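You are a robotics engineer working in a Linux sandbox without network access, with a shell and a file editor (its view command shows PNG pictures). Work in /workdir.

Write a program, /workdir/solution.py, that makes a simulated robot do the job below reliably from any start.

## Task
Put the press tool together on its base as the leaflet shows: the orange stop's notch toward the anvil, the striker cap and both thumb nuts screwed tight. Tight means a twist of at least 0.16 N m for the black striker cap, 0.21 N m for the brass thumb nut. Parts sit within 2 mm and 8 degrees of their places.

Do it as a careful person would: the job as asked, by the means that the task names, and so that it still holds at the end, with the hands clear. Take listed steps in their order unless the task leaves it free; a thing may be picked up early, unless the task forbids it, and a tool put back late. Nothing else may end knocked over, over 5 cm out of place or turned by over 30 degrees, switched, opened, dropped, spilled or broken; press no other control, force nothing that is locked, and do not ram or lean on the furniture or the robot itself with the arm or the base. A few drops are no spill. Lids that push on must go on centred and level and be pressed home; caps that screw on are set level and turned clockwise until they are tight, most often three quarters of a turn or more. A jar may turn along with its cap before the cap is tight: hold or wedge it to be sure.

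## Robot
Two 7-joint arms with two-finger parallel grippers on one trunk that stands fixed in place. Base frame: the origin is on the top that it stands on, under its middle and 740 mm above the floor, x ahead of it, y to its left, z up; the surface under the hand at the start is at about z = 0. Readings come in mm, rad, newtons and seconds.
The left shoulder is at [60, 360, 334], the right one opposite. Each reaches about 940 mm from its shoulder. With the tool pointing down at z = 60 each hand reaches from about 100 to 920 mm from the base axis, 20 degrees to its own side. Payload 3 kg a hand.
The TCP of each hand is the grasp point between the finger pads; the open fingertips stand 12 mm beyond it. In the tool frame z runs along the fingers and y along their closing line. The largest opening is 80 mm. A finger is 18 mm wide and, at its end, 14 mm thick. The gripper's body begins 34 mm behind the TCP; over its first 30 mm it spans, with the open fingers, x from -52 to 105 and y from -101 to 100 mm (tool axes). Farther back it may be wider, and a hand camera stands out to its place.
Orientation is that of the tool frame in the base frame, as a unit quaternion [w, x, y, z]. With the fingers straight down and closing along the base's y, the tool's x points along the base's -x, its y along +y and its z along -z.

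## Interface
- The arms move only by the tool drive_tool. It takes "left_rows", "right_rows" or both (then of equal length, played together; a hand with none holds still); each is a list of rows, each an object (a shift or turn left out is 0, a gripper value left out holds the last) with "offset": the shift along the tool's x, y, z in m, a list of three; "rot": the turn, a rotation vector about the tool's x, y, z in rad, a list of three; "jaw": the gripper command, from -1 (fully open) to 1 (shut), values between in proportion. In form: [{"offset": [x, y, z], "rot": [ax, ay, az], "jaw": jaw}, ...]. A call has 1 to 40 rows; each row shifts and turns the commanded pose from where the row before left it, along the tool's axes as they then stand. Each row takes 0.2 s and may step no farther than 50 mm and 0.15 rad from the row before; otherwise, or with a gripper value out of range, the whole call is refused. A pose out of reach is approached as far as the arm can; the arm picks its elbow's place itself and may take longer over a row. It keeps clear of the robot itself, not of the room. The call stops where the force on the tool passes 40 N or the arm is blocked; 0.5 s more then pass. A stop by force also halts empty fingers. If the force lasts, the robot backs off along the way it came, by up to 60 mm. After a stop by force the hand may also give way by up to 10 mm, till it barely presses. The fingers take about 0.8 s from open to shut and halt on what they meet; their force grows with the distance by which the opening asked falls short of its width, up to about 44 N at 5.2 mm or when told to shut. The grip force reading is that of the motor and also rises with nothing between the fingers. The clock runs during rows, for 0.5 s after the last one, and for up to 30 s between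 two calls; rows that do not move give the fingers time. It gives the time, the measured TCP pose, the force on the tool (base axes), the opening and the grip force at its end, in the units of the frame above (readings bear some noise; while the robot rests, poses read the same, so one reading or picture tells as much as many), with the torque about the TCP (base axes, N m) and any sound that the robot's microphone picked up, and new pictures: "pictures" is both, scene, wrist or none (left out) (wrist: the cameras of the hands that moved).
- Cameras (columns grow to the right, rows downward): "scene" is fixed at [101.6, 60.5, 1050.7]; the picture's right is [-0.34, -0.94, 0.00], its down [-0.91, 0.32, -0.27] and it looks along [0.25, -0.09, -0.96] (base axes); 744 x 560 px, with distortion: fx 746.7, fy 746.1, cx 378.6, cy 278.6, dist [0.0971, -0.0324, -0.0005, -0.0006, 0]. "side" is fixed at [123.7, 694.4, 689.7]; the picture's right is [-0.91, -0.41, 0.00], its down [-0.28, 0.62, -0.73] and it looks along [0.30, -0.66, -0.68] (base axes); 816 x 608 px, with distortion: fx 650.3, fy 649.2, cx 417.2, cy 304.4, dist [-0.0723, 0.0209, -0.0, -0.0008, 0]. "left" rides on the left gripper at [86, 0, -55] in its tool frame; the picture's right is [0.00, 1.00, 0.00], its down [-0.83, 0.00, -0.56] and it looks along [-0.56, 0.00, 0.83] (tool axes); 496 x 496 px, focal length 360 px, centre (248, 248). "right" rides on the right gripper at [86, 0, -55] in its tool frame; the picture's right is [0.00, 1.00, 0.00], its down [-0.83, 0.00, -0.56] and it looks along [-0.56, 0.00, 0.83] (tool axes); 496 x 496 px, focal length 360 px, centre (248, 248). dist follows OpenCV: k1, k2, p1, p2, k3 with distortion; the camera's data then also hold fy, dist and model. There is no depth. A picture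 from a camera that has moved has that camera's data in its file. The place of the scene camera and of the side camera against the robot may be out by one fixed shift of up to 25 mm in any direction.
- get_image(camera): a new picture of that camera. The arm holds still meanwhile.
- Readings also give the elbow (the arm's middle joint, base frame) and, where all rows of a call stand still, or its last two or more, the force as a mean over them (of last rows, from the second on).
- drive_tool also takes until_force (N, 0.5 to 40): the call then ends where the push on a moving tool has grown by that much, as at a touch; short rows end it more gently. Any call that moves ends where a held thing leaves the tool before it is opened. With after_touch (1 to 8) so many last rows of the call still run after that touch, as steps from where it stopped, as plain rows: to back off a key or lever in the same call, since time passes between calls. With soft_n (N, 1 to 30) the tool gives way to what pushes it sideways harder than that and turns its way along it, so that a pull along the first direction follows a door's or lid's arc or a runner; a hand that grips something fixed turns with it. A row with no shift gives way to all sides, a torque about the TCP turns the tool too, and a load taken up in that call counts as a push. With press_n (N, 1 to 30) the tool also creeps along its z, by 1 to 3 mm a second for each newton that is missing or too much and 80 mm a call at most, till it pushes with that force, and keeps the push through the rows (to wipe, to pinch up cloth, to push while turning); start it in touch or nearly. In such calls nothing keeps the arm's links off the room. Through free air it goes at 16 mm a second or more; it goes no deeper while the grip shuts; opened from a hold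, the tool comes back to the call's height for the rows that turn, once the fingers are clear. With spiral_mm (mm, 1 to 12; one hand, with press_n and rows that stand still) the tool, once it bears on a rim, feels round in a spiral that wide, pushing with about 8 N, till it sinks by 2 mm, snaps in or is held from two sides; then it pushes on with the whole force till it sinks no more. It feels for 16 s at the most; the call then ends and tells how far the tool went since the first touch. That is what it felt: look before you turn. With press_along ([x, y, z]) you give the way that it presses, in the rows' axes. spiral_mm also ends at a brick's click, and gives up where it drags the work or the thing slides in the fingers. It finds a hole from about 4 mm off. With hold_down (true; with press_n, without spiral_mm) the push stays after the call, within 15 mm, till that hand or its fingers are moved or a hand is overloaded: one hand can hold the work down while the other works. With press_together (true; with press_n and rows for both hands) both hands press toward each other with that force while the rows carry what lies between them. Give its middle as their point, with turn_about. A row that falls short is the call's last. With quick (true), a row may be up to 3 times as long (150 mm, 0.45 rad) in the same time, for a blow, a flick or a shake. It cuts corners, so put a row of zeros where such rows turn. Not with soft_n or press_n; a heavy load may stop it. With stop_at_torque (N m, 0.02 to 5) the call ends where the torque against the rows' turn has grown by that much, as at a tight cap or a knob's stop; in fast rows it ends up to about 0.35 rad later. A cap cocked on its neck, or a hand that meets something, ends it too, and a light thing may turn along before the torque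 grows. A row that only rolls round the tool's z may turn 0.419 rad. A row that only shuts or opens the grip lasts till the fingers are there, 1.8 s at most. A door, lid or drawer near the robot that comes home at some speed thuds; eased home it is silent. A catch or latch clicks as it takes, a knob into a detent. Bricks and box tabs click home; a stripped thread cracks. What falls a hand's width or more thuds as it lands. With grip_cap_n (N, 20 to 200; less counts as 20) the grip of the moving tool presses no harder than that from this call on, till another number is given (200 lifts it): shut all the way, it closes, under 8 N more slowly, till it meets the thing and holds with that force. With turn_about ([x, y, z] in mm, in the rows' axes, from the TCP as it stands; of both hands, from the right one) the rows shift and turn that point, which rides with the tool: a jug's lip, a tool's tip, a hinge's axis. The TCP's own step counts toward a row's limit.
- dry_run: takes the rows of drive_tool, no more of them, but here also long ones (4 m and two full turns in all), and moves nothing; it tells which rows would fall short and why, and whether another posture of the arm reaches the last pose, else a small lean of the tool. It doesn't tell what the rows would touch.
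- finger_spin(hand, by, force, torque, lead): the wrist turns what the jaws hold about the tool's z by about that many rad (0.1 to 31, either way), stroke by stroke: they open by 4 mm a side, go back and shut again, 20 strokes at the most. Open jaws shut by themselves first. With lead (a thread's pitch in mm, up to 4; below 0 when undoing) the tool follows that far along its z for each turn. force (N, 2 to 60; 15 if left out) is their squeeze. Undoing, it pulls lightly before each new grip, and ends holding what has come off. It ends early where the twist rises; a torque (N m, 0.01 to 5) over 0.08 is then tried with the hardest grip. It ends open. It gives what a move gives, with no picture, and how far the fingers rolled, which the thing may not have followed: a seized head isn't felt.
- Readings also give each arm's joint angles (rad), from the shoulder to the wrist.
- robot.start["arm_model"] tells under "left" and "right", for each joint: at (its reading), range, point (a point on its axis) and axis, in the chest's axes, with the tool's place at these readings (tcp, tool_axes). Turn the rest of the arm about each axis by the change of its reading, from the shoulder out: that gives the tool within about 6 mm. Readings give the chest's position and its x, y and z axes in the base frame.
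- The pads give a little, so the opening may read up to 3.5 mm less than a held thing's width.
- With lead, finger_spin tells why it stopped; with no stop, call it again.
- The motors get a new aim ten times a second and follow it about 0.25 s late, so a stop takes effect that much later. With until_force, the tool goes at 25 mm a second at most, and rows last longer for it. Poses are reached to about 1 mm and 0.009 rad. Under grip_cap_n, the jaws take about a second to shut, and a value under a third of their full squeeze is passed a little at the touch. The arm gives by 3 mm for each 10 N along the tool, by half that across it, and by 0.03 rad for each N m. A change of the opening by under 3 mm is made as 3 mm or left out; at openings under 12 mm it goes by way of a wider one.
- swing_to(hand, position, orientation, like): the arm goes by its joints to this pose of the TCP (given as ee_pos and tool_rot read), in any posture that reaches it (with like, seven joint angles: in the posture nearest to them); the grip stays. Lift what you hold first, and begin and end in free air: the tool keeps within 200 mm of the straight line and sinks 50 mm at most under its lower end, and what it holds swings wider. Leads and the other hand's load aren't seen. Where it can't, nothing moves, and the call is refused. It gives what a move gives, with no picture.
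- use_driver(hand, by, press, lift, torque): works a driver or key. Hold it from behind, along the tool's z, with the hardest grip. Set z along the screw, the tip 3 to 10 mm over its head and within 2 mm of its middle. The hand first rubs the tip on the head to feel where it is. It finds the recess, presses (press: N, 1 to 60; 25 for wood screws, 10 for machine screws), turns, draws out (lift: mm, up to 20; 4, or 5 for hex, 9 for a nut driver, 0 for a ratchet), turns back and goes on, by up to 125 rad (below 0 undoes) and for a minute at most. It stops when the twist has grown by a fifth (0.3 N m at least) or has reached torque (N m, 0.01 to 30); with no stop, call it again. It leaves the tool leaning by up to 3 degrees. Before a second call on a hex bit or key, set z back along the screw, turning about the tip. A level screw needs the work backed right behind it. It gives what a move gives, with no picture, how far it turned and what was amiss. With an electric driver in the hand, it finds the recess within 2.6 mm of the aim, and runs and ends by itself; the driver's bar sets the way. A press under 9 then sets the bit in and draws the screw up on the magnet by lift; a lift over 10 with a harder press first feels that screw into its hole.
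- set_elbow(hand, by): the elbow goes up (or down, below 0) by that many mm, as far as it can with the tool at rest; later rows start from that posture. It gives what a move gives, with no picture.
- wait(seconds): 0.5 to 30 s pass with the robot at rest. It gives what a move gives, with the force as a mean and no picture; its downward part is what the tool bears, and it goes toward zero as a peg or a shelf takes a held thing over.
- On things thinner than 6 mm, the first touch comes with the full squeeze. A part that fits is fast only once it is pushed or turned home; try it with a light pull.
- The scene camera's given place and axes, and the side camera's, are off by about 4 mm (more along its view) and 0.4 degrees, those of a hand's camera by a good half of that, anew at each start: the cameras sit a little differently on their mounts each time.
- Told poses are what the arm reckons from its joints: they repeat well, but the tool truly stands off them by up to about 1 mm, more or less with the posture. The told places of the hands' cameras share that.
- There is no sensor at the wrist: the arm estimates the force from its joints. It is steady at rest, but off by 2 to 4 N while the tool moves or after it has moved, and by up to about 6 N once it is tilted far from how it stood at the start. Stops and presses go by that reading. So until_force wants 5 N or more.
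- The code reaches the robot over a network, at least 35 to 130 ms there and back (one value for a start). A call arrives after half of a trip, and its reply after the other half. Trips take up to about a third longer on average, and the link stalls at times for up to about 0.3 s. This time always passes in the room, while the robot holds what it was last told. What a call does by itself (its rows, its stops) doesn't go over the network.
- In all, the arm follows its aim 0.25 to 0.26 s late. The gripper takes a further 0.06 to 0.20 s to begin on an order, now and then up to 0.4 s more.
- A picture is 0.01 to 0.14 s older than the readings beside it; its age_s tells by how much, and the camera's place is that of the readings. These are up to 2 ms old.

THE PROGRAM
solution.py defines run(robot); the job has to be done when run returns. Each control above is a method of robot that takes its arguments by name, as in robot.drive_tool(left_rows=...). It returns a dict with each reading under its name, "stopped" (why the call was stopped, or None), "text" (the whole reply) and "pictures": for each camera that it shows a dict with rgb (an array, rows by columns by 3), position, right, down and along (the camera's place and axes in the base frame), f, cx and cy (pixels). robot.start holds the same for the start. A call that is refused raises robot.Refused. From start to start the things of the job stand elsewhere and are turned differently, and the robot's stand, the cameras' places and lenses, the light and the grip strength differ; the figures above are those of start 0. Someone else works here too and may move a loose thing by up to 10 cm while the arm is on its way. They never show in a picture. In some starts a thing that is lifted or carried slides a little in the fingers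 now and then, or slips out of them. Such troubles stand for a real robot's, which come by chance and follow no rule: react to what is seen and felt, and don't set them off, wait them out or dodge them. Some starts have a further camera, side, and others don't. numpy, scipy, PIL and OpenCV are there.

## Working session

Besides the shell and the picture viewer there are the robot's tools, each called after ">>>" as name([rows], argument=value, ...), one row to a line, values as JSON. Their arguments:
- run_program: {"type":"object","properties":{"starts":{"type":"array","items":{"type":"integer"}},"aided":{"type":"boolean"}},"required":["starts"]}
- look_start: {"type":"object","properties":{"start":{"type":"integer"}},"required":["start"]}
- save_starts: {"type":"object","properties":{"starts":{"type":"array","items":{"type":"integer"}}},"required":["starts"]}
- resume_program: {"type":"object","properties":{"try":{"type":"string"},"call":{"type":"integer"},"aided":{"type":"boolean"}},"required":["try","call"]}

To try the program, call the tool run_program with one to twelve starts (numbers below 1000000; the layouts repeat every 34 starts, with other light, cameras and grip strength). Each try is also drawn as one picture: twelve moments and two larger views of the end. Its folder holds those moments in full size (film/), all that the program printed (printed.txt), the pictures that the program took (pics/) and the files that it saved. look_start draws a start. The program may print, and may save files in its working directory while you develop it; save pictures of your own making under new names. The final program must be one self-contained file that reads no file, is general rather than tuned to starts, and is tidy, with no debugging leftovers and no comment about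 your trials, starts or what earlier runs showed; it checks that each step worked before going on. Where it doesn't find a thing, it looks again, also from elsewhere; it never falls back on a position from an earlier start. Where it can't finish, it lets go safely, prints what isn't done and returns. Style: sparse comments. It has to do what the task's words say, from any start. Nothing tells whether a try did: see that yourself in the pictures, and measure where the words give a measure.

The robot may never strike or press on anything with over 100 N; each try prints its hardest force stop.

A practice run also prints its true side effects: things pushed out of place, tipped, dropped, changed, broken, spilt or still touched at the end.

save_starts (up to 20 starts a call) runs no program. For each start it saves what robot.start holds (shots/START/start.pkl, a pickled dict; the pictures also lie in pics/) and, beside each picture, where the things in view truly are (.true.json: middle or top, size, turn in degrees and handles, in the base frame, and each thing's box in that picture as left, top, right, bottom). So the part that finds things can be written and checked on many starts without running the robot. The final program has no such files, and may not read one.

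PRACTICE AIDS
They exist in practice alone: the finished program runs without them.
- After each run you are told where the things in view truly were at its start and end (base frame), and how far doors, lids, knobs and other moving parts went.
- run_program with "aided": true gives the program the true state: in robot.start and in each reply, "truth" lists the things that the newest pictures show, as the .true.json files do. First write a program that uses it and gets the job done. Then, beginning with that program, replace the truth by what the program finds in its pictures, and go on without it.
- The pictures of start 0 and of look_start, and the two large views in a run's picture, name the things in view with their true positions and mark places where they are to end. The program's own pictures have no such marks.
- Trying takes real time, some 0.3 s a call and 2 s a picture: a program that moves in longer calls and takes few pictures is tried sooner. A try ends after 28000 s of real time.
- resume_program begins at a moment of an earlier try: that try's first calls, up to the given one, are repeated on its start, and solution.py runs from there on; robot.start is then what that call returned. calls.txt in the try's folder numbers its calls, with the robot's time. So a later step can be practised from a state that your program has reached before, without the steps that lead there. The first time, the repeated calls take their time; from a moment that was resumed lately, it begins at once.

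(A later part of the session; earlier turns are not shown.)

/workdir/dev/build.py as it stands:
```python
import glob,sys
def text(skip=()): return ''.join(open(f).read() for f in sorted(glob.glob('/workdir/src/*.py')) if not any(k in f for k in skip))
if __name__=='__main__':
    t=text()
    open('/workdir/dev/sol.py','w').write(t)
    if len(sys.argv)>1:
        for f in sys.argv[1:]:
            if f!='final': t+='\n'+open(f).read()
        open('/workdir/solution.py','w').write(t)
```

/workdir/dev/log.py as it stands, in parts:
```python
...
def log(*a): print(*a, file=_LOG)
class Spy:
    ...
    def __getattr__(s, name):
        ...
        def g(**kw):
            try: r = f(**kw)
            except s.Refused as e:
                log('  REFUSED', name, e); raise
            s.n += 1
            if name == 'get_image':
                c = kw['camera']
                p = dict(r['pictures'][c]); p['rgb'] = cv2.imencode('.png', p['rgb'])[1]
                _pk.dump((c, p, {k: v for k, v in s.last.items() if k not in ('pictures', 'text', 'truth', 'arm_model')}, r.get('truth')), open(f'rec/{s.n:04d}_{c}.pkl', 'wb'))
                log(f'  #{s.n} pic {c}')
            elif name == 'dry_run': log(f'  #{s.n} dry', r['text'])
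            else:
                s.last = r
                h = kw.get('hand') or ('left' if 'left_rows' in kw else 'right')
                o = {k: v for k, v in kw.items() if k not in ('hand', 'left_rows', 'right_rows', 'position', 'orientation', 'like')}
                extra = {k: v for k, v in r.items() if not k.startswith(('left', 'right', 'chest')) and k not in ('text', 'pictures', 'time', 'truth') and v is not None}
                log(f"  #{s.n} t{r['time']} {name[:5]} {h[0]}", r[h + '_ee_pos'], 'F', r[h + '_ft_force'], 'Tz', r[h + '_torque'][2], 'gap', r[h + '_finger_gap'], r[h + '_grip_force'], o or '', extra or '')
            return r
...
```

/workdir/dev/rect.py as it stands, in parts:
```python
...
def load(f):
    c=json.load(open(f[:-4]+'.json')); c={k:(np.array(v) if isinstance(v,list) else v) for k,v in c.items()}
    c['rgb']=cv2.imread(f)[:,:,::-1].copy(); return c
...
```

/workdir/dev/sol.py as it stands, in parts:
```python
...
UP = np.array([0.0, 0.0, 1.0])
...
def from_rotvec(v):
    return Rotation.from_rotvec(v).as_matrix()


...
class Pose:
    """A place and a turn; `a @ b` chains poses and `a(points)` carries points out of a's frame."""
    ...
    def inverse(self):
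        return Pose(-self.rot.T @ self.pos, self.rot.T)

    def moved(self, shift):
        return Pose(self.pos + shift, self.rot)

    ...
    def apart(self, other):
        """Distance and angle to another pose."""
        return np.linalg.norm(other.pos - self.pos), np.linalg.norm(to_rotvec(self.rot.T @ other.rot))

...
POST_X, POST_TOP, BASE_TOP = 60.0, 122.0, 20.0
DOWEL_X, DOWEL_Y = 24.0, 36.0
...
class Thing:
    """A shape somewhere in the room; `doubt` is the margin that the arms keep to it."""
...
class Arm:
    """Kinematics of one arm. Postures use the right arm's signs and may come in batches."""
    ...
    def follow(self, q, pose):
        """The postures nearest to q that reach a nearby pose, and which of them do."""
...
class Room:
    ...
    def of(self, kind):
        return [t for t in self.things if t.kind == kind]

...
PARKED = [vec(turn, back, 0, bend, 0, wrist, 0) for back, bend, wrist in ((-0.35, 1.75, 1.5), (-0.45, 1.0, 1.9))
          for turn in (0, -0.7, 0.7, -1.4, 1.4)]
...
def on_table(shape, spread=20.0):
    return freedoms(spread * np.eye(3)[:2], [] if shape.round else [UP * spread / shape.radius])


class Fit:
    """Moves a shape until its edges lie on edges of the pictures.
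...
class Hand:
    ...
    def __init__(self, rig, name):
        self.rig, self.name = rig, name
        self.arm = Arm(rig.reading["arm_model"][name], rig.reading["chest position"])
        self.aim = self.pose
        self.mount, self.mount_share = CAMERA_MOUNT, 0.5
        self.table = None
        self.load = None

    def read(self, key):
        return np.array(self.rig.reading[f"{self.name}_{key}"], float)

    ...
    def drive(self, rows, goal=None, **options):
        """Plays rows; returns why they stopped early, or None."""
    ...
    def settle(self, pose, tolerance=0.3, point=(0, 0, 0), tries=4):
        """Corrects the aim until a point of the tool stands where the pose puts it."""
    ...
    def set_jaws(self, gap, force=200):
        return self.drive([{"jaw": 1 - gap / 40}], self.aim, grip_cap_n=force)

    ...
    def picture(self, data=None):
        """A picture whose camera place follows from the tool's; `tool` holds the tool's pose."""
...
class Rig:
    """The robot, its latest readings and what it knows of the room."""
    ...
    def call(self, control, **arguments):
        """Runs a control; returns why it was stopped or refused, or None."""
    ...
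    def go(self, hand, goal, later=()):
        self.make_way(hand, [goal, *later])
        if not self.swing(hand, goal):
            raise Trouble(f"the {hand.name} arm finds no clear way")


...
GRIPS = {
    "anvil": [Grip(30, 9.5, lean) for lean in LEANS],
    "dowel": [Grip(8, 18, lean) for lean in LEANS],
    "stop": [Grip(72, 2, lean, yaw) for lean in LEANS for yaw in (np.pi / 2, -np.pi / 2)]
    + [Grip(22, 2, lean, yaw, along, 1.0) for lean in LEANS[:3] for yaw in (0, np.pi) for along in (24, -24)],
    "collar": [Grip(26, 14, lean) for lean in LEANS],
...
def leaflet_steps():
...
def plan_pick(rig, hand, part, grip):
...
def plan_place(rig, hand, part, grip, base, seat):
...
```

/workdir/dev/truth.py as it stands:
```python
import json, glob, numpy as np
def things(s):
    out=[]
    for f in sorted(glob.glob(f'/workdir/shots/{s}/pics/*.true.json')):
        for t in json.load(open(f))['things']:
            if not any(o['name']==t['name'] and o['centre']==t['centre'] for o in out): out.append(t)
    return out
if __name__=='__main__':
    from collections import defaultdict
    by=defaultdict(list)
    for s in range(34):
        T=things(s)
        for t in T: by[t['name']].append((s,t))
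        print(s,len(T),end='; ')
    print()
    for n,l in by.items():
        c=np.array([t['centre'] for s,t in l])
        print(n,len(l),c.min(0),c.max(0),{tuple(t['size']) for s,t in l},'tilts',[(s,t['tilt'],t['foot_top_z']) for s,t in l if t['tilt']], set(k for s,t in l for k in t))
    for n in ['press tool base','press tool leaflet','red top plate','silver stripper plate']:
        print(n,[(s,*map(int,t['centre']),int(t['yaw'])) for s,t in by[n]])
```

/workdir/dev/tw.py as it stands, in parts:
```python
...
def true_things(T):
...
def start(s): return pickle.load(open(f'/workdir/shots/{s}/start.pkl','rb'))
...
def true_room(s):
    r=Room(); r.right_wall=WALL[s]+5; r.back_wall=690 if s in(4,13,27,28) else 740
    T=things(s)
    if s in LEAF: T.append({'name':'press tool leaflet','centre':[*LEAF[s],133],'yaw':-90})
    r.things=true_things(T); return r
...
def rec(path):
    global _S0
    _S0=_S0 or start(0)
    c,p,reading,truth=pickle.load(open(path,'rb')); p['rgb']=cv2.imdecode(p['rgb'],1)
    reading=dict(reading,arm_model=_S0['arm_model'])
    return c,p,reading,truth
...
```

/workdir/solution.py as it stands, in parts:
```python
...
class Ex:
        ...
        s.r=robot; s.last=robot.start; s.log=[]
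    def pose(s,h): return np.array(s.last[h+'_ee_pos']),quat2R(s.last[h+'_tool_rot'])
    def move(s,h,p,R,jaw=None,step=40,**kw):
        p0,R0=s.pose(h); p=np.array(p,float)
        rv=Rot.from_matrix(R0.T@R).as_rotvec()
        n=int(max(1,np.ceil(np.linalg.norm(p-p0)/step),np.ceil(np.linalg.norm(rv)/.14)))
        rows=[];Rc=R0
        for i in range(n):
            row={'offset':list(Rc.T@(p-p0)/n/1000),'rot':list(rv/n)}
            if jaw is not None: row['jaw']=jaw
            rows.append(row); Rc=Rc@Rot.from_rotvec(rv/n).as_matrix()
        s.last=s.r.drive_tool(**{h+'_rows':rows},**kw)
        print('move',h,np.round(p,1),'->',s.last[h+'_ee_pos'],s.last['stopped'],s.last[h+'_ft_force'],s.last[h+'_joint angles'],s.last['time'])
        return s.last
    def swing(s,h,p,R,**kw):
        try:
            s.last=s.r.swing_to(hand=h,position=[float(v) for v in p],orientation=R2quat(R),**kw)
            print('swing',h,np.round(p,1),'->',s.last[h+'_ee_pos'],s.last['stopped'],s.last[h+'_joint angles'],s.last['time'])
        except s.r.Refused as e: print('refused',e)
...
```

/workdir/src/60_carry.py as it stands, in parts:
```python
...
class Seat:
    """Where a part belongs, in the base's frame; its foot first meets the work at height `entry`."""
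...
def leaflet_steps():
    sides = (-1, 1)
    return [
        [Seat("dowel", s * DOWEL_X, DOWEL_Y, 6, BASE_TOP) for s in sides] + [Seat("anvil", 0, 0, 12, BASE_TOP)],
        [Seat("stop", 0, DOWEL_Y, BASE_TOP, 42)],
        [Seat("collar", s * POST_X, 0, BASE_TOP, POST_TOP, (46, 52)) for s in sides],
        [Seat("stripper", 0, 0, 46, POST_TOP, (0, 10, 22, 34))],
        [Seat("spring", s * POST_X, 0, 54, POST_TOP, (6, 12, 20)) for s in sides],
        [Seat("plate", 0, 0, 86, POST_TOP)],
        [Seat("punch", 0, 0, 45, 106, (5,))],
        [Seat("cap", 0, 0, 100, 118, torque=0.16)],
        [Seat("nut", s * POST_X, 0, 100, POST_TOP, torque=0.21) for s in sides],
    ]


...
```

```bash
cd /workdir; cat > dev/fake.py <<'E'
# kinematic stand-in for the robot: no physics, no pictures
from tw import *
class Fake:
    class Refused(Exception): pass
    def __init__(s,n):
        s.start=start(n); s.r={k:v for k,v in s.start.items() if k!='pictures'}
        s.arms={h:Arm(s.start['arm_model'][h],s.start['chest position']) for h in('left','right')}
        s.q={h:np.array(s.start[h+'_joint angles'])*s.arms[h].signs for h in s.arms}; s.swings=0; s.travel=0
    def reply(s,stopped=None):
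        for h,a in s.arms.items():
            P=a.tool(s.q[h]); s.r[h+'_ee_pos']=P.pos; s.r[h+'_tool_rot']=np.roll(Rotation.from_matrix(P.rot).as_quat(),1); s.r[h+'_joint angles']=s.q[h]*a.signs
        return dict(s.r,stopped=stopped)
    def swing_to(s,hand,position,orientation,like):
        q=np.array(like)*s.arms[hand].signs; s.swings+=1; s.travel+=np.abs(q-s.q[hand]).max(); s.q[hand]=q; return s.reply()
    def drive_tool(s,left_rows=None,right_rows=None,**kw):
        h='left' if left_rows else 'right'; a=s.arms[h]; P=a.tool(s.q[h])
        for row in left_rows or right_rows:
            P=P@Pose(np.array(row.get('offset',(0,0,0)))*1000,from_rotvec(row.get('rot',(0,0,0))))
            s.q[h]=a.follow(s.q[h][None],P)[0][0]
            if 'jaw' in row: s.r[h+'_finger_gap']=40*(1-row['jaw'])
        return s.reply()
    def get_image(s,camera): return {'pictures':s.start['pictures'],'truth':[]}
    def finger_spin(s,**kw): return dict(s.reply(),text='')
    def wait(s,**kw): return s.reply()
E
cat > dev/exp1.py <<'E'


def exp_plan(rig, part, base, seat):
    best = None
    for grip in sorted(GRIPS[part.kind], key=lambda g: g.cost):
        if seat.torque and grip.cost: continue
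        for hand in rig.hands:
            if best and grip.cost + 1.5 > best[0]: continue
            place = plan_place(rig, hand, part, grip, base, seat)
            pick = place and plan_pick(rig, hand, part, grip)
            if pick and (best is None or grip.cost + pick.cost + place.cost < best[0]):
                best = (grip.cost + pick.cost + place.cost, hand, grip, pick, place)
    return best

def nearest_truth(robot, kind, pos):
    import tw
    T = [t for t in tw.true_things(robot.truth) if t.kind == kind]
    return min(T, key=lambda t: np.linalg.norm(t.pose.pos - pos)) if T else None

def run(robot, n=None):
    import sys; sys.path.insert(0, '/workdir/dev')
    import tw, os, re
    fake = n is not None
    if not fake:
        n = int(re.findall(r'start(\d+)', os.getcwd())[-1]) if re.findall(r'start(\d+)', os.getcwd()) else [s for s in range(34) if np.allclose(tw.start(s)['left_ee_pos'], robot.start['left_ee_pos'], atol=.3)][0]
        robot = Spy(robot)
    robot.truth = []
    rig = Rig(robot)
    tr = tw.true_room(n % 34)
    rig.room.right_wall, rig.room.back_wall = tr.right_wall, tr.back_wall
    rig.room.things = [Thing(t.kind, Pose(t.pose.pos, t.pose.rot), t.doubt) for t in tr.things]
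    base = rig.room.of('base')[0]
    placed = []
    for h in rig.hands: h.picture(robot.start['pictures'][h.name]); log(h.name, h.mount.pos, h.mount_share)
    for step in leaflet_steps():
        for seat in step:
            loose = [t for t in rig.room.of(seat.kind) if t not in placed]
            t0 = _tm.time()
            part = loose[0]
            plan = exp_plan(rig, part, base, seat)
            if plan is None:
                log('NO PLAN', seat.kind); part.pose = base.pose @ seat.pose; placed.append(part); continue
            cost, hand, grip, pick, place = plan
            log('==', seat.kind, hand.name, 'cost %.1f %.1f %.1f' % (grip.cost, pick.cost, place.cost), 'slide', (place.poses[-1].pos - (place.part @ grip.tool).pos)[2], 'time %.1f' % (_tm.time() - t0))
            hand.set_jaws(pick.gap)
            rig.go(hand, pick.q, [place.q])
            log('swing miss', hand.pose.apart(pick.poses[0]), hand.q - pick.q)
            shift = np.zeros(3)
            if not fake:
                pic = hand.picture()
                t = nearest_truth(robot, part.kind, part.pose.pos)
                shift = t.pose.pos - part.pose.pos
                log('moved', shift)
                fit = Fit(part.shape, pick.part.moved(shift), [pic], on_table(part.shape, 5), reaches=(5, 3, 2.5))
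                log('fit', fit.pose.pos - t.pose.pos, fit.share, fit.count)
            poses = [p.moved(shift) for p in pick.poses]
            hand.move(*poses[:-1])
            hand.move(poses[-1], until_force=12)
            if not fake: hand.settle(poses[-1], 0.6); hand.picture()
            hand.set_jaws(0)
            if fake: robot.r[hand.name + '_finger_gap'] = grip.width
            rig.room.things.remove(part)
            held = hand.pose.inverse() @ pick.part.moved(shift)
            log('held', held.pos)
            hand.load = Thing(part.kind, Pose(grip.tool.inverse().pos + (0, 0, held.pos[2] - grip.tool.inverse().pos[2]), grip.tool.inverse().rot))
            hand.move(*poses[-2::-1])
            if not fake: hand.picture()
            rig.go(hand, place.q)
            target = place.part
            if not fake:
                pic = hand.picture()
                pic.blockers.append(Thing(part.kind, pic.tool @ hand.load.pose))
                fit = Fit(base.shape, base.pose, [pic], on_table(base.shape, 5), placed, reaches=(5, 3, 2.5))
                tb = nearest_truth(robot, 'base', base.pose.pos)
                log('base fit', fit.pose.pos, np.degrees(fit.pose.yaw), fit.share, fit.count, 'truth', tb and tb.pose.pos, tb and np.degrees(tb.pose.yaw))
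                target = fit.pose @ base.pose.inverse() @ place.part
            tool = target @ hand.load.pose.inverse()
            depth = seat.entry - seat.pose.pos[2]
            slide_mm = (place.poses[-1].pos - (place.part @ grip.tool).pos)[2]
            hand.move(tool.moved((depth + 18) * UP), tool.moved((depth + 4) * UP))
            if not fake: hand.settle(tool.moved((depth + 4) * UP), point=hand.load.pose.pos); hand.picture()
            stopped = hand.shift(-(depth + 4 - slide_mm + (0 if slide_mm else 2)) * UP, until_force=10)
            foot = hand.pose(hand.load.pose.pos)
            log('foot at', foot, stopped)
            if not fake and stopped and foot[2] > seat.entry - 4 and not seat.torque:
                hand.drive([{}] * 3, press_n=12, spiral_mm=3, press_along=(-hand.pose.rot[2]).tolist())
                log(rig.reading['text'][:400]); log('foot at', hand.pose(hand.load.pose.pos))
            if not fake: hand.picture()
            if seat.torque:
                for k in range(3):
                    q0 = hand.q
                    rig.call('finger_spin', hand=hand.name, by=20, force=30, torque=0.35, lead=2)
                    hand.aim = hand.pose
                    log(rig.reading['text'][:600], q0, hand.q)
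                    if rig.reading['stopped'] or fake: break
            else:
                hand.set_jaws(min(grip.width + 8, 80))
            hand.load = None
            hand.move(tool.moved((depth + 18) * UP))
            part.pose = base.pose @ seat.pose; placed.append(part); rig.room.things.append(part)
            if not fake:
                hand.picture()
                t = nearest_truth(robot, part.kind, part.pose.pos); tb = nearest_truth(robot, 'base', base.pose.pos)
                if t and tb: log('PLACED', part.kind, tb.pose.inverse()(t.pose.pos))
    for h in rig.hands: rig.swing(h, PARKED[0])
E
sed -i "s/            if name == 'get_image':/            if name == 'get_image':\n                s.truth = r.get('truth')/" dev/log.py
python3 dev/build.py dev/log.py dev/exp1.py
cat > /tmp/dry.py <<'E'
import sys,os; sys.path[:0]=['/workdir/dev','/workdir']
os.makedirs('/tmp/dry',exist_ok=True); os.chdir('/tmp/dry')
from fake import *
import solution
for n in map(int,sys.argv[1:]):
    f=Fake(n); solution.log('START',n)
    try: solution.run(f,n)
    except solution.Trouble as e: solution.log('TROUBLE',e)
    solution.log('swings',f.swings,f.travel)
E
time python3 /tmp/dry.py 4 0 1 3; grep -v "^held\|^foot\|swing miss" /tmp/dry/log.txt
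```

```text
START 4
left [ 84.52  -2.73 -55.88] 0.9754098360655737
right [ 83.94  -1.31 -52.18] 0.6557377049180327
== dowel left cost 0.0 0.5 1.9 slide 0.0 time 2.1
== dowel left cost 0.0 0.6 1.8 slide 0.0 time 2.0
== anvil left cost 2.3 1.5 1.7 slide 0.0 time 3.0
== stop left cost 0.0 0.4 2.2 slide 0.0 time 0.9
== collar right cost 0.0 0.6 1.1 slide 46.0 time 4.1
== collar left cost 0.0 1.0 1.1 slide 46.0 time 3.5
== stripper right cost 0.1 0.7 1.1 slide 0.0 time 0.6
== spring left cost 1.9 0.8 0.7 slide 6.0 time 12.3
== spring left cost 0.0 0.4 0.9 slide 6.0 time 1.3
== plate right cost 0.0 0.8 0.6 slide 0.0 time 0.4
== punch left cost 2.3 1.0 1.4 slide 5.0 time 16.0
== cap left cost 0.0 0.5 0.9 slide 0.0 time 1.2
 [-1.05  0.04  0.01  2.72 -0.    0.39  0.53] [-1.05  0.04  0.01  2.72 -0.    0.39  0.53]
== nut left cost 0.0 0.6 1.3 slide 0.0 time 3.8
 [-0.93 -0.08 -0.03  2.87 -0.01  0.35  0.62] [-0.93 -0.08 -0.03  2.87 -0.01  0.35  0.62]
== nut left cost 0.0 0.6 0.7 slide 0.0 time 0.9
 [-1.04  0.15 -0.06  2.55  0.02  0.45  0.71] [-1.04  0.15 -0.06  2.55  0.02  0.45  0.71]
swings 60 43.78651712190298
START 0
left [ 85.73   1.14 -60.04] 0.860655737704918
right [ 87.43   0.11 -55.25] 1.0
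== dowel left cost 0.0 0.5 1.9 slide 0.0 time 2.1
== dowel left cost 0.0 0.5 1.7 slide 0.0 time 2.5
== anvil right cost 2.3 1.0 1.6 slide 0.0 time 3.6
== stop right cost 0.0 0.7 1.9 slide 0.0 time 0.8
== collar right cost 0.0 0.4 0.9 slide 46.0 time 2.3
== collar left cost 0.0 1.3 1.0 slide 46.0 time 3.2
== stripper right cost 0.1 1.3 1.1 slide 0.0 time 0.8
== spring right cost 0.0 0.4 0.9 slide 6.0 time 2.0
== spring right cost 0.0 0.4 0.9 slide 6.0 time 2.6
== plate right cost 0.0 0.4 0.3 slide 0.0 time 0.3
== punch right cost 0.0 1.3 1.5 slide 5.0 time 3.1
== cap right cost 0.0 0.4 0.7 slide 0.0 time 2.5
 [ 0.89  0.28  0.    2.35 -0.    0.52  0.73] [ 0.89  0.28  0.    2.35 -0.    0.52  0.73]
== nut left cost 0.0 0.7 0.9 slide 0.0 time 4.4
 [-0.78  0.08 -0.11  2.65  0.02  0.41 -0.28] [-0.78  0.08 -0.11  2.65  0.02  0.41 -0.28]
== nut right cost 0.0 1.1 0.8 slide 0.0 time 2.2
 [ 0.83  0.38 -0.01  2.18  0.01  0.58  0.13] [ 0.83  0.38 -0.01  2.18  0.01  0.58  0.13]
swings 56 35.588788609855044
START 1
left [ 82.11  -0.07 -53.73] 0.9754098360655737
right [ 85.14  -0.9  -50.32] 0.7798637536021231
== dowel right cost 0.0 0.8 2.1 slide 0.0 time 1.3
== dowel right cost 1.5 0.5 0.9 slide 0.0 time 3.9
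== anvil right cost 2.3 0.8 1.4 slide 0.0 time 2.8
== stop right cost 0.0 0.6 2.0 slide 0.0 time 0.7
== collar left cost 2.3 1.0 0.9 slide 46.0 time 12.1
== collar right cost 0.0 1.5 1.1 slide 46.0 time 2.5
== stripper right cost 0.1 0.5 1.0 slide 0.0 time 1.1
== spring right cost 0.0 2.2 1.0 slide 6.0 time 9.6
== spring left cost 0.0 0.6 2.4 slide 6.0 time 9.0
== plate left cost 1.5 0.6 1.8 slide 0.0 time 2.3
== punch right cost 0.0 0.5 1.8 slide 5.0 time 1.2
== cap right cost 0.0 1.8 0.8 slide 0.0 time 3.9
 [ 1.3   0.23  0.01  2.42 -0.    0.49  0.16] [ 1.3   0.23  0.01  2.42 -0.    0.49  0.16]
== nut right cost 0.0 0.3 0.8 slide 0.0 time 1.3
 [ 1.41  0.29  0.    2.33 -0.    0.53 -0.26] [ 1.41  0.29  0.    2.33 -0.    0.53 -0.26]
== nut right cost 0.0 0.5 0.7 slide 0.0 time 1.5
 [ 1.14  0.18  0.05  2.49 -0.02  0.46 -0.47] [ 1.14  0.18  0.05  2.49 -0.02  0.46 -0.47]
swings 56 45.79205196146563
START 3
left [ 86.65  -1.26 -56.24] 1.0
right [ 87.01  -0.27 -57.36] 0.9508196721311475
== dowel right cost 0.0 0.9 1.9 slide 0.0 time 0.9
== dowel right cost 0.0 0.8 1.8 slide 0.0 time 1.0
== anvil left cost 2.3 1.2 1.5 slide 0.0 time 2.7
== stop right cost 1.4 0.9 1.7 slide 0.0 time 2.7
== collar left cost 1.4 0.8 1.1 slide 46.0 time 8.2
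== collar left cost 0.0 0.5 0.9 slide 46.0 time 0.8
== stripper right cost 0.1 1.0 1.1 slide 0.0 time 0.6
== spring right cost 0.0 0.6 0.9 slide 6.0 time 2.8
== spring right cost 0.0 1.5 0.9 slide 6.0 time 2.7
== plate left cost 0.0 0.4 0.6 slide 0.0 time 0.4
== punch left cost 0.0 0.5 1.5 slide 5.0 time 3.3
== cap left cost 0.0 0.4 0.7 slide 0.0 time 0.6
 [-0.93  0.06 -0.    2.69  0.    0.39  0.62] [-0.93  0.06 -0.    2.69  0.    0.39  0.62]
== nut left cost 0.0 0.5 1.1 slide 0.0 time 2.9
 [-0.82 -0.05 -0.02  2.84 -0.    0.36  0.98] [-0.82 -0.05 -0.02  2.84 -0.    0.36  0.98]
== nut left cost 0.0 0.5 0.7 slide 0.0 time 1.1
 [-1.02  0.16  0.01  2.53 -0.    0.45  1.07] [-1.02  0.16  0.01  2.53 -0.    0.45  1.07]
swings 57 44.900959842908705
real	3m16.568s
user	3m15.269s
sys	0m1.297s
```

```bash
cd /workdir; python3 - <<'E'
s=open('src/60_carry.py').read()
s=s.replace('''        [Seat("dowel", s * DOWEL_X, DOWEL_Y, 6, BASE_TOP) for s in sides] + [Seat("anvil", 0, 0, 12, BASE_TOP)],
''','''        [Seat("anvil", 0, 0, 12, BASE_TOP)],
        [Seat("dowel", s * DOWEL_X, DOWEL_Y, 6, BASE_TOP) for s in sides],
''')
open('src/60_carry.py','w').write(s)
E
python3 dev/build.py dev/log.py dev/exp1.py
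```

```text
(no output)
```

>>> run_program(starts=[0,4], aided=true)

```text
start 0: the program crashed; ended at 165 s after 151 calls; force stops 0; side effects: none; picture: runs/007_start0/film.png
truly, at the start (base frame, mm): press tool base middle [385.0, 40.0, 61.0], turned 9.0 degrees; brass anvil middle [235.0, 134.0, 11.0], turned 51.0 degrees; steel dowel middle [276.0, -151.0, 23.0], turned -82.0 degrees; steel dowel middle [282.0, -191.0, 23.0], turned -82.0 degrees; orange back stop middle [384.0, 173.0, 6.0], turned -72.0 degrees; black stop collar middle [382.0, -76.0, 13.0], turned 141.0 degrees; blue die spring middle [473.0, -67.0, 16.0], turned 160.0 degrees; black stop collar middle [103.0, -113.0, 13.0], turned 34.0 degrees; blue die spring middle [231.0, 39.0, 16.0], turned -14.0 degrees; silver stripper plate middle [226.0, 273.0, 18.0], turned -89.0 degrees; red top plate middle [346.0, 291.0, 24.0], turned -12.0 degrees; steel punch middle [409.0, -376.0, 34.0], turned -122.0 degrees; black striker cap middle [431.0, -151.0, 16.0], turned 139.0 degrees; brass thumb nut middle [302.0, -325.0, 8.0], turned 110.0 degrees; brass thumb nut middle [606.0, -285.0, 8.0], turned -69.0 degrees; press tool leaflet middle [609.0, 7.0, 133.0], turned -92.0 degrees
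truly, at the end (base frame, mm): press tool base middle [385.0, 40.0, 61.0], turned 9.0 degrees; brass anvil middle [385.0, 39.0, 25.0], turned 38.0 degrees; steel dowel middle [356.0, 72.0, 31.0], turned -77.0 degrees; steel dowel middle [403.0, 79.0, 31.0], turned -76.0 degrees; orange back stop middle [380.0, 74.0, 30.0], turned 9.0 degrees; black stop collar middle [326.0, 30.0, 37.0], turned -95.0 degrees; blue die spring middle [473.0, -67.0, 16.0], turned 160.0 degrees; black stop collar middle [444.0, 48.0, 37.0], turned 151.0 degrees; blue die spring middle [231.0, 39.0, 16.0], turned -14.0 degrees; silver stripper plate middle [226.0, 273.0, 18.0], turned -89.0 degrees; red top plate middle [346.0, 291.0, 24.0], turned -12.0 degrees; steel punch middle [409.0, -376.0, 34.0], turned -122.0 degrees; black striker cap middle [431.0, -151.0, 16.0], turned 139.0 degrees; brass thumb nut middle [302.0, -325.0, 8.0], turned 110.0 degrees; press tool leaflet middle [609.0, 7.0, 133.0], turned -92.0 degrees; wooden plate rest middle [281.0, 272.0, 7.0], turned -92.0 degrees
Traceback (most recent call last):
  File "solution.py", line 1131, in run
    rig.go(hand, pick.q, [place.q])
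    ~~~~~~^^^^^^^^^^^^^^^^^^^^^^^^^
  File "solution.py", line 936, in go
    raise Trouble(f"the {hand.name} arm finds no clear way")
<run_path>.Trouble: the right arm finds no clear way

start 4: the program crashed; ended at 178 s after 151 calls; force stops 1, the hardest at 40 N; side effects: none; picture: runs/007_start4/film.png
truly, at the start (base frame, mm): press tool base middle [265.0, 12.0, 61.0], turned -90.0 degrees; brass anvil middle [329.0, -138.0, 11.0], turned 170.0 degrees; steel dowel middle [335.0, -313.0, 23.0], turned -60.0 degrees; steel dowel middle [355.0, -347.0, 23.0], turned -60.0 degrees; orange back stop middle [379.0, -48.0, 6.0], turned 61.0 degrees; black stop collar middle [316.0, 202.0, 13.0], turned 45.0 degrees; blue die spring middle [80.0, -100.0, 16.0], turned 139.0 degrees; black stop collar middle [162.0, -78.0, 13.0], turned 53.0 degrees; blue die spring middle [407.0, 110.0, 16.0], turned -154.0 degrees; silver stripper plate middle [221.0, 298.0, 18.0], turned -79.0 degrees; red top plate middle [133.0, 148.0, 10.0], turned -11.0 degrees; steel punch middle [141.0, -281.0, 34.0], turned -73.0 degrees; black striker cap middle [346.0, -227.0, 16.0], turned -111.0 degrees; brass thumb nut middle [184.0, -162.0, 8.0], turned -137.0 degrees; brass thumb nut middle [273.0, -176.0, 8.0], turned 167.0 degrees; press tool leaflet middle [550.0, -61.0, 133.0], turned -91.0 degrees
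truly, at the end (base frame, mm): press tool base middle [265.0, 12.0, 61.0], turned -90.0 degrees; brass anvil middle [265.0, 12.0, 25.0], turned -123.0 degrees; steel dowel middle [301.0, 36.0, 31.0], turned -75.0 degrees; steel dowel middle [301.0, -12.0, 31.0], turned -88.0 degrees; orange back stop middle [299.0, 11.0, 30.0], turned -90.0 degrees; black stop collar middle [265.0, 72.0, 37.0], turned 59.0 degrees; blue die spring middle [80.0, -100.0, 16.0], turned 139.0 degrees; black stop collar middle [265.0, -48.0, 37.0], turned -166.0 degrees; blue die spring middle [407.0, 110.0, 16.0], turned -154.0 degrees; silver stripper plate middle [221.0, 298.0, 18.0], turned -79.0 degrees; red top plate middle [133.0, 148.0, 10.0], turned -11.0 degrees; steel punch middle [141.0, -281.0, 34.0], turned -73.0 degrees; black striker cap middle [346.0, -227.0, 16.0], turned -111.0 degrees; brass thumb nut middle [184.0, -162.0, 8.0], turned -137.0 degrees; brass thumb nut middle [273.0, -176.0, 8.0], turned 167.0 degrees; press tool leaflet middle [550.0, -61.0, 133.0], turned -91.0 degrees
Traceback (most recent call last):
  File "solution.py", line 1131, in run
    rig.go(hand, pick.q, [place.q])
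    ~~~~~~^^^^^^^^^^^^^^^^^^^^^^^^^
  File "solution.py", line 936, in go
    raise Trouble(f"the {hand.name} arm finds no clear way")
<run_path>.Trouble: the right arm finds no clear way
```

```bash
cd /workdir; cut -c1-220 runs/007_start0/log.txt | sed -n '1,48p'; echo ....; grep -h "^==\|PLACED\|foot at\|base fit\|^fit\|REFUSED\|stopped\|moved" runs/007_start0/log.txt runs/007_start4/log.txt | cut -c1-330
```

```text
left [ 85.73   1.14 -60.04] 0.860655737704918
right [ 87.43   0.11 -55.25] 1.0
== anvil right cost 0.0 0.5 2.5 slide 0.0 time 2.5
  #1 t4.9 drive r [622.7, -263.3, 346.7] F [0.0, -0.1, 0.0] Tz 0.0 gap 51.9 0.1 {'grip_cap_n': 200} 
  #2 t7.2 swing l [529.2, 359.1, 626.1] F [0.2, -1.7, 0.8] Tz 0.05 gap 80.0 0.1  
  #3 t9.9 swing r [235.1, 133.8, 81.3] F [0.4, -0.4, -0.3] Tz 0.07 gap 51.9 0.0  
swing miss (np.float64(0.29999999999999244), np.float64(0.0045002623155032655)) [ 0.01  0.   -0.01 -0.   -0.01  0.    0.01]
  #4 pic right
moved [0. 0. 0.]
fit [ 0.4 -0.7  0. ] 0.8546501479066546 92
  #5 t11.2 drive r [234.8, 133.4, 46.0] F [0.7, -0.3, -0.4] Tz 0.0 gap 51.9 0.0  
  #6 t12.8 drive r [235.1, 134.1, 21.9] F [1.3, 0.4, -0.5] Tz 0.09 gap 51.9 0.1 {'until_force': 12} 
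  #7 pic right
  #8 t14.1 drive r [235.0, 134.1, 22.0] F [0.9, 0.7, -0.4] Tz 0.09 gap 29.3 43.8 {'grip_cap_n': 200} 
held [ 0.08  0.04 22.  ]
  #9 t15.2 drive r [235.2, 133.4, 81.5] F [1.6, 1.4, -1.9] Tz 0.05 gap 29.3 44.1  
  #10 pic right
  #11 t16.6 swing r [235.1, 133.2, 133.5] F [0.7, 1.2, -3.6] Tz 0.09 gap 29.3 43.7  
  #12 t18.1 swing r [385.6, 40.0, 59.8] F [0.5, 0.5, -1.5] Tz 0.06 gap 29.3 43.7  
  #13 pic right
base fit [384.83  39.27   0.  ] 8.470711098259827 0.3902296198081406 230 truth [385.  40.   0.] 9.0
  #14 t19.2 drive r [384.9, 39.4, 46.0] F [1.2, 0.8, -1.2] Tz 0.05 gap 29.3 44.2  
  #15 pic right
  #16 t20.7 drive r [384.6, 39.6, 36.3] F [0.6, -1.0, 0.9] Tz 0.14 gap 29.3 44.1 {'until_force': 10} {'stopped': "stopped in row 1 (right hand): the force on the tool changed by as much as was asked; the commanded pose n
foot at [384.64  39.61  14.3 ] stopped in row 1 (right hand): the force on the tool changed by as much as was asked; the commanded pose now lies on the row's line, as far along as the tool got
  #17 pic right
  #18 t21.8 drive r [384.6, 39.7, 36.3] F [1.0, 0.0, 0.5] Tz 0.12 gap 38.3 0.2 {'grip_cap_n': 200} 
  #19 t22.6 drive r [384.9, 38.3, 59.8] F [1.6, 1.0, 0.1] Tz 0.03 gap 38.3 0.0  
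  #20 pic right
PLACED anvil [-0.16 -0.99 14.  ]
== dowel left cost 0.0 0.6 2.1 slide 0.0 time 2.2
  #21 t27.0 drive l [527.7, 359.7, 625.6] F [0.2, -2.1, 1.0] Tz 0.1 gap 29.6 0.1 {'grip_cap_n': 200} 
  #22 t28.2 swing r [386.1, 37.8, 111.9] F [1.2, 0.2, -0.8] Tz -0.09 gap 38.3 0.0  
  #23 t30.3 swing r [528.3, -360.6, 626.1] F [0.7, 1.1, -2.0] Tz 0.0 gap 38.3 0.0  
  #24 t33.1 swing l [276.0, -151.2, 95.4] F [0.0, -1.9, 1.3] Tz 0.05 gap 29.6 0.0  
swing miss (np.float64(0.6324555320336669), np.float64(0.0036778675670311803)) [-0.02  0.    0.02  0.   -0.02 -0.    0.02]
  #25 pic left
moved [0. 0. 0.]
fit [-0.34  0.93  0.  ] 0.6001507197103003 70
  #26 t34.5 drive l [276.4, -151.6, 61.0] F [0.0, -2.2, -0.2] Tz -0.01 gap 29.6 0.0  
  #27 t36.0 drive l [275.8, -151.2, 36.1] F [0.0, -2.0, 0.8] Tz 0.26 gap 29.6 0.0 {'until_force': 12} 
  #28 pic left
  #29 t37.1 drive l [275.8, -151.2, 36.1] F [0.4, -2.2, 0.9] Tz 0.25 gap 6.7 43.9 {'grip_cap_n': 200} 
held [ 0.21  0.27 30.1 ]
  #30 t38.2 drive l [275.7, -151.0, 96.4] F [-0.6, -1.4, 0.6] Tz 0.22 gap 6.7 44.4  
  #31 pic left
  #32 t41.1 swing l [513.5, -133.8, 354.6] F [0.8, -0.6, 1.9] Tz -0.07 gap 6.7 44.4  
  #33 t43.7 swing l [355.8, 71.5, 120.3] F [0.8, -1.7, 0.9] Tz 0.01 gap 6.7 43.4  
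....
== anvil right cost 0.0 0.5 2.5 slide 0.0 time 2.5
moved [0. 0. 0.]
fit [ 0.4 -0.7  0. ] 0.8546501479066546 92
base fit [384.83  39.27   0.  ] 8.470711098259827 0.3902296198081406 230 truth [385.  40.   0.] 9.0
  #16 t20.7 drive r [384.6, 39.6, 36.3] F [0.6, -1.0, 0.9] Tz 0.14 gap 29.3 44.1 {'until_force': 10} {'stopped': "stopped in row 1 (right hand): the force on the tool changed by as much as was asked; the commanded pose now lies on the row's line, as far along as the tool got", 'stopped in row 1 (right hand)': "the force on the t
foot at [384.64  39.61  14.3 ] stopped in row 1 (right hand): the force on the tool changed by as much as was asked; the commanded pose now lies on the row's line, as far along as the tool got
PLACED anvil [-0.16 -0.99 14.  ]
== dowel left cost 0.0 0.6 2.1 slide 0.0 time 2.2
moved [0. 0. 0.]
fit [-0.34  0.93  0.  ] 0.6001507197103003 70
base fit [384.63  40.18   0.  ] 8.531679178684737 0.3285270060045049 216 truth [385.  40.   0.] 9.0
  #39 t48.1 drive l [355.5, 71.5, 44.2] F [-0.6, -1.2, 1.5] Tz 0.07 gap 6.7 44.3 {'until_force': 10} {'stopped': "stopped in row 1 (left hand): the force on the tool changed by as much as was asked; the commanded pose now lies on the row's line, as far along as the tool got", 'stopped in row 1 (left hand)': "the force on the too
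foot at [355.38  71.45  14.1 ] stopped in row 1 (left hand): the force on the tool changed by as much as was asked; the commanded pose now lies on the row's line, as far along as the tool got
PLACED dowel [-23.64  36.14  14.  ]
== dowel left cost 0.0 0.4 1.7 slide 0.0 time 2.4
moved [0. 0. 0.]
fit [-0.61  1.06  0.  ] 0.6388391744336153 68
base fit [386.11  39.04   0.  ] 8.936793257040206 0.4482597912264676 178 truth [385.  40.   0.] 9.0
  #65 t72.6 drive l [404.0, 78.5, 53.6] F [-0.7, -1.8, 1.1] Tz 0.1 gap 6.7 43.4 {'until_force': 10} {'stopped': "stopped in row 1 (left hand): the force on the tool changed by as much as was asked; the commanded pose now lies on the row's line, as far along as the tool got", 'stopped in row 1 (left hand)': "the force on the tool
foot at [403.99  78.59  23.1 ] stopped in row 1 (left hand): the force on the tool changed by as much as was asked; the commanded pose now lies on the row's line, as far along as the tool got
  #66 t75.7 drive l [403.0, 77.5, 44.6] F [0.1, -1.5, 1.6] Tz -0.05 gap 6.7 43.6 {'press_n': 12, 'spiral_mm': 3, 'press_along': [-0.002819086615936437, -0.00022392744750700765, 0.9999960012955805]} {'stopped': 'stopped in row 3 (left hand): it sank and bears again, or is held from two sides; the commanded pose is now the measure
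foot at [402.92  77.41  14.1 ]
PLACED dowel [23.88 35.7  14.  ]
== stop left cost 0.0 0.7 1.7 slide 0.0 time 0.5
moved [0. 0. 0.]
fit [-0.9   0.23  0.  ] 0.7829936556538456 135
base fit [385.17  38.88   0.  ] 8.777228914917654 0.3957084076072819 117 truth [385.  40.   0.] 9.0
  #91 t102.1 drive l [380.0, 74.4, 37.6] F [-1.2, -1.6, 1.5] Tz 0.13 gap 71.0 44.0 {'until_force': 10} {'stopped': "stopped in row 1 (left hand): the force on the tool changed by as much as was asked; the commanded pose now lies on the row's line, as far along as the tool got", 'stopped in row 1 (left hand)': "the force on the t
foot at [379.94  74.42  23.7 ] stopped in row 1 (left hand): the force on the tool changed by as much as was asked; the commanded pose now lies on the row's line, as far along as the tool got
PLACED stop [ 0.38 34.36 24.  ]
== collar left cost 0.0 0.5 0.9 slide 46.0 time 0.8
moved [0. 0. 0.]
fit [ 0.35 -0.33  0.  ] 0.7412031711519015 82
base fit [383.56  38.46   0.  ] 8.86143430206851 0.5982036103783472 294 truth [385.  40.   0.] 9.0
  #116 t129.9 drive l [325.1, 30.5, 111.7] F [0.9, 1.0, 1.1] Tz 0.12 gap 25.2 43.5 {'until_force': 10} {'stopped': "stopped in row 3 (left hand): the force on the tool changed by as much as was asked; the commanded pose now lies on the row's line, as far along as the tool got", 'stopped in row 3 (left hand)': "the force on the t
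foot at [325.1  30.5  85.7] stopped in row 3 (left hand): the force on the tool changed by as much as was asked; the commanded pose now lies on the row's line, as far along as the tool got
PLACED collar [-59.84  -0.65  24.  ]
== collar left cost 0.0 1.2 0.8 slide 46.0 time 3.7
moved [0. 0. 0.]
fit [-0.8  0.6  0. ] 0.6592317483292814 82
base fit [384.11  36.96   0.  ] 9.115741201871986 0.5739088691057947 269 truth [385.  40.   0.] 9.0
  #140 t156.4 drive l [443.3, 47.1, 125.1] F [0.5, -1.5, 0.6] Tz 0.12 gap 23.5 44.1 {'until_force': 10} {'stopped': "stopped in row 2 (left hand): the force on the tool changed by as much as was asked; the commanded pose now lies on the row's line, as far along as the tool got", 'stopped in row 2 (left hand)': "the force on the 
foot at [443.35  47.4   99.4 ] stopped in row 2 (left hand): the force on the tool changed by as much as was asked; the commanded pose now lies on the row's line, as far along as the tool got
PLACED collar [59.53 -1.33 24.  ]
== stripper right cost 0.1 1.3 1.1 slide 0.0 time 0.8
  REFUSED swing_to it found no way there; nothing moved
  REFUSED swing_to it found no way there; nothing moved
  REFUSED swing_to it found no way there; nothing moved
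  REFUSED swing_to it found no way there; nothing moved
== anvil left cost 0.0 0.5 2.6 slide 0.0 time 2.0
moved [ 38. -26.   0.]
fit [ 0.27 -0.43  0.  ] 0.042738217872159714 94
  #7 t13.8 drive l [369.1, -166.4, 32.3] F [-2.3, 2.3, 0.5] Tz 0.02 gap 52.0 0.1 {'until_force': 12} {'stopped': "stopped in row 1 (left hand): the force on the tool changed by as much as was asked; the commanded pose now lies on the row's line, as far along as the tool got", 'stopped in row 1 (left hand)': "the force on the too
base fit [264.77  12.13   0.  ] -90.10116021880539 0.34589352511264393 223 truth [265.  12.   0.] -90.0
  #23 t28.1 drive l [264.6, 12.0, 44.8] F [0.1, 1.2, 0.2] Tz 0.11 gap 29.0 42.7 {'until_force': 10} {'stopped': "stopped in row 1 (left hand): the force on the tool changed by as much as was asked; the commanded pose now lies on the row's line, as far along as the tool got", 'stopped in row 1 (left hand)': "the force on the tool
foot at [264.58  11.96  22.6 ] stopped in row 1 (left hand): the force on the tool changed by as much as was asked; the commanded pose now lies on the row's line, as far along as the tool got
  #24 t30.5 drive l [263.8, 12.8, 36.5] F [-0.2, 0.6, -1.2] Tz -0.01 gap 29.0 43.0 {'press_n': 12, 'spiral_mm': 3, 'press_along': [0.0007684718417108103, 0.0018471341403621822, 0.9999979987712454]} {'stopped': 'stopped in row 3 (left hand): the force on the tool passed its limit at 40 N (the readings are from after the stop); th
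foot at [263.8  12.8  14.3]
PLACED anvil [ 0.  0. 14.]
== dowel left cost 0.0 0.5 1.8 slide 0.0 time 1.6
moved [0. 0. 0.]
fit [-0.76  0.46  0.  ] 0.6555525065058497 70
base fit [264.55  11.45   0.  ] -90.3729038810127 0.32928126024522764 203 truth [265.  12.   0.] -90.0
  #49 t55.9 drive l [301.1, 34.8, 44.0] F [-1.8, 2.0, 0.4] Tz 0.1 gap 6.7 42.8 {'until_force': 10} {'stopped': "stopped in row 1 (left hand): the force on the tool changed by as much as was asked; the commanded pose now lies on the row's line, as far along as the tool got", 'stops so far': '1, the hardest at 40 N', 'stopped in r
foot at [301.15  34.76  13.9 ] stopped in row 1 (left hand): the force on the tool changed by as much as was asked; the commanded pose now lies on the row's line, as far along as the tool got
PLACED dowel [-24.  36.  14.]
== dowel left cost 0.0 0.6 1.8 slide 0.0 time 1.9
moved [0. 0. 0.]
fit [-0.75 -0.    0.  ] 0.6534386103548194 70
base fit [265.86  12.04   0.  ] -89.93715736998678 0.2762466974063927 205 truth [265.  12.   0.] -90.0
  #73 t81.2 drive l [301.7, -12.5, 52.2] F [-2.3, -1.2, 1.2] Tz 0.24 gap 6.7 43.2 {'until_force': 10} {'stopped': "stopped in row 1 (left hand): the force on the tool changed by as much as was asked; the commanded pose now lies on the row's line, as far along as the tool got", 'stops so far': '1, the hardest at 40 N', 'stopped i
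foot at [301.66 -12.29  22.4 ] stopped in row 1 (left hand): the force on the tool changed by as much as was asked; the commanded pose now lies on the row's line, as far along as the tool got
  #74 t84.3 drive l [301.1, -12.5, 43.9] F [-2.6, 0.7, 1.1] Tz -0.06 gap 6.7 43.4 {'press_n': 12, 'spiral_mm': 3, 'press_along': [-0.007074030246680798, 0.001404403063679276, 0.9999739925358578]} {'stopped': 'stopped in row 3 (left hand): it sank and bears again, or is held from two sides; the commanded pose is now the measured 
foot at [301.18 -12.5   14.1 ]
PLACED dowel [24. 36. 14.]
== stop left cost 0.0 0.4 1.9 slide 0.0 time 0.3
moved [0. 0. 0.]
fit [ 0.8  -0.25  0.  ] 0.7339106479398397 135
base fit [264.01  11.58   0.  ] -90.05094814152041 0.5095337130881272 122 truth [265.  12.   0.] -90.0
  #95 t107.8 drive l [300.4, 11.1, 37.6] F [-0.9, 3.4, -0.1] Tz -0.02 gap 71.0 43.3 {'until_force': 10} {'stopped': "stopped in row 1 (left hand): the force on the tool changed by as much as was asked; the commanded pose now lies on the row's line, as far along as the tool got", 'stops so far': '1, the hardest at 40 N', 'stopped
foot at [300.48  11.1   23.7 ] stopped in row 1 (left hand): the force on the tool changed by as much as was asked; the commanded pose now lies on the row's line, as far along as the tool got
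PLACED stop [ 1. 34. 24.]
== collar right cost 0.0 0.6 1.1 slide 46.0 time 3.2
moved [0. 0. 0.]
fit [-0.57 -0.34  0.  ] 0.800981942143317 82
base fit [264.11  13.44   0.  ] -90.86681709260039 0.6022008655671465 207 truth [265.  12.   0.] -90.0
foot at [265.27  72.95  66.  ] None
PLACED collar [-60.   0.  24.]
== collar left cost 0.0 1.0 1.1 slide 46.0 time 3.6
moved [0. 0. 0.]
fit [-0.14 -0.36  0.  ] 0.7278561165983838 82
base fit [264.71  11.53   0.  ] -89.87323563916335 0.5611641968506558 202 truth [265.  12.   0.] -90.0
foot at [265.22 -48.51  66.1 ] None
PLACED collar [60.  0. 24.]
== stripper right cost 0.1 0.7 1.1 slide 0.0 time 0.8
  REFUSED swing_to it found no way there; nothing moved
  REFUSED swing_to it found no way there; nothing moved
  REFUSED swing_to it found no way there; nothing moved
  REFUSED swing_to it found no way there; nothing moved
```

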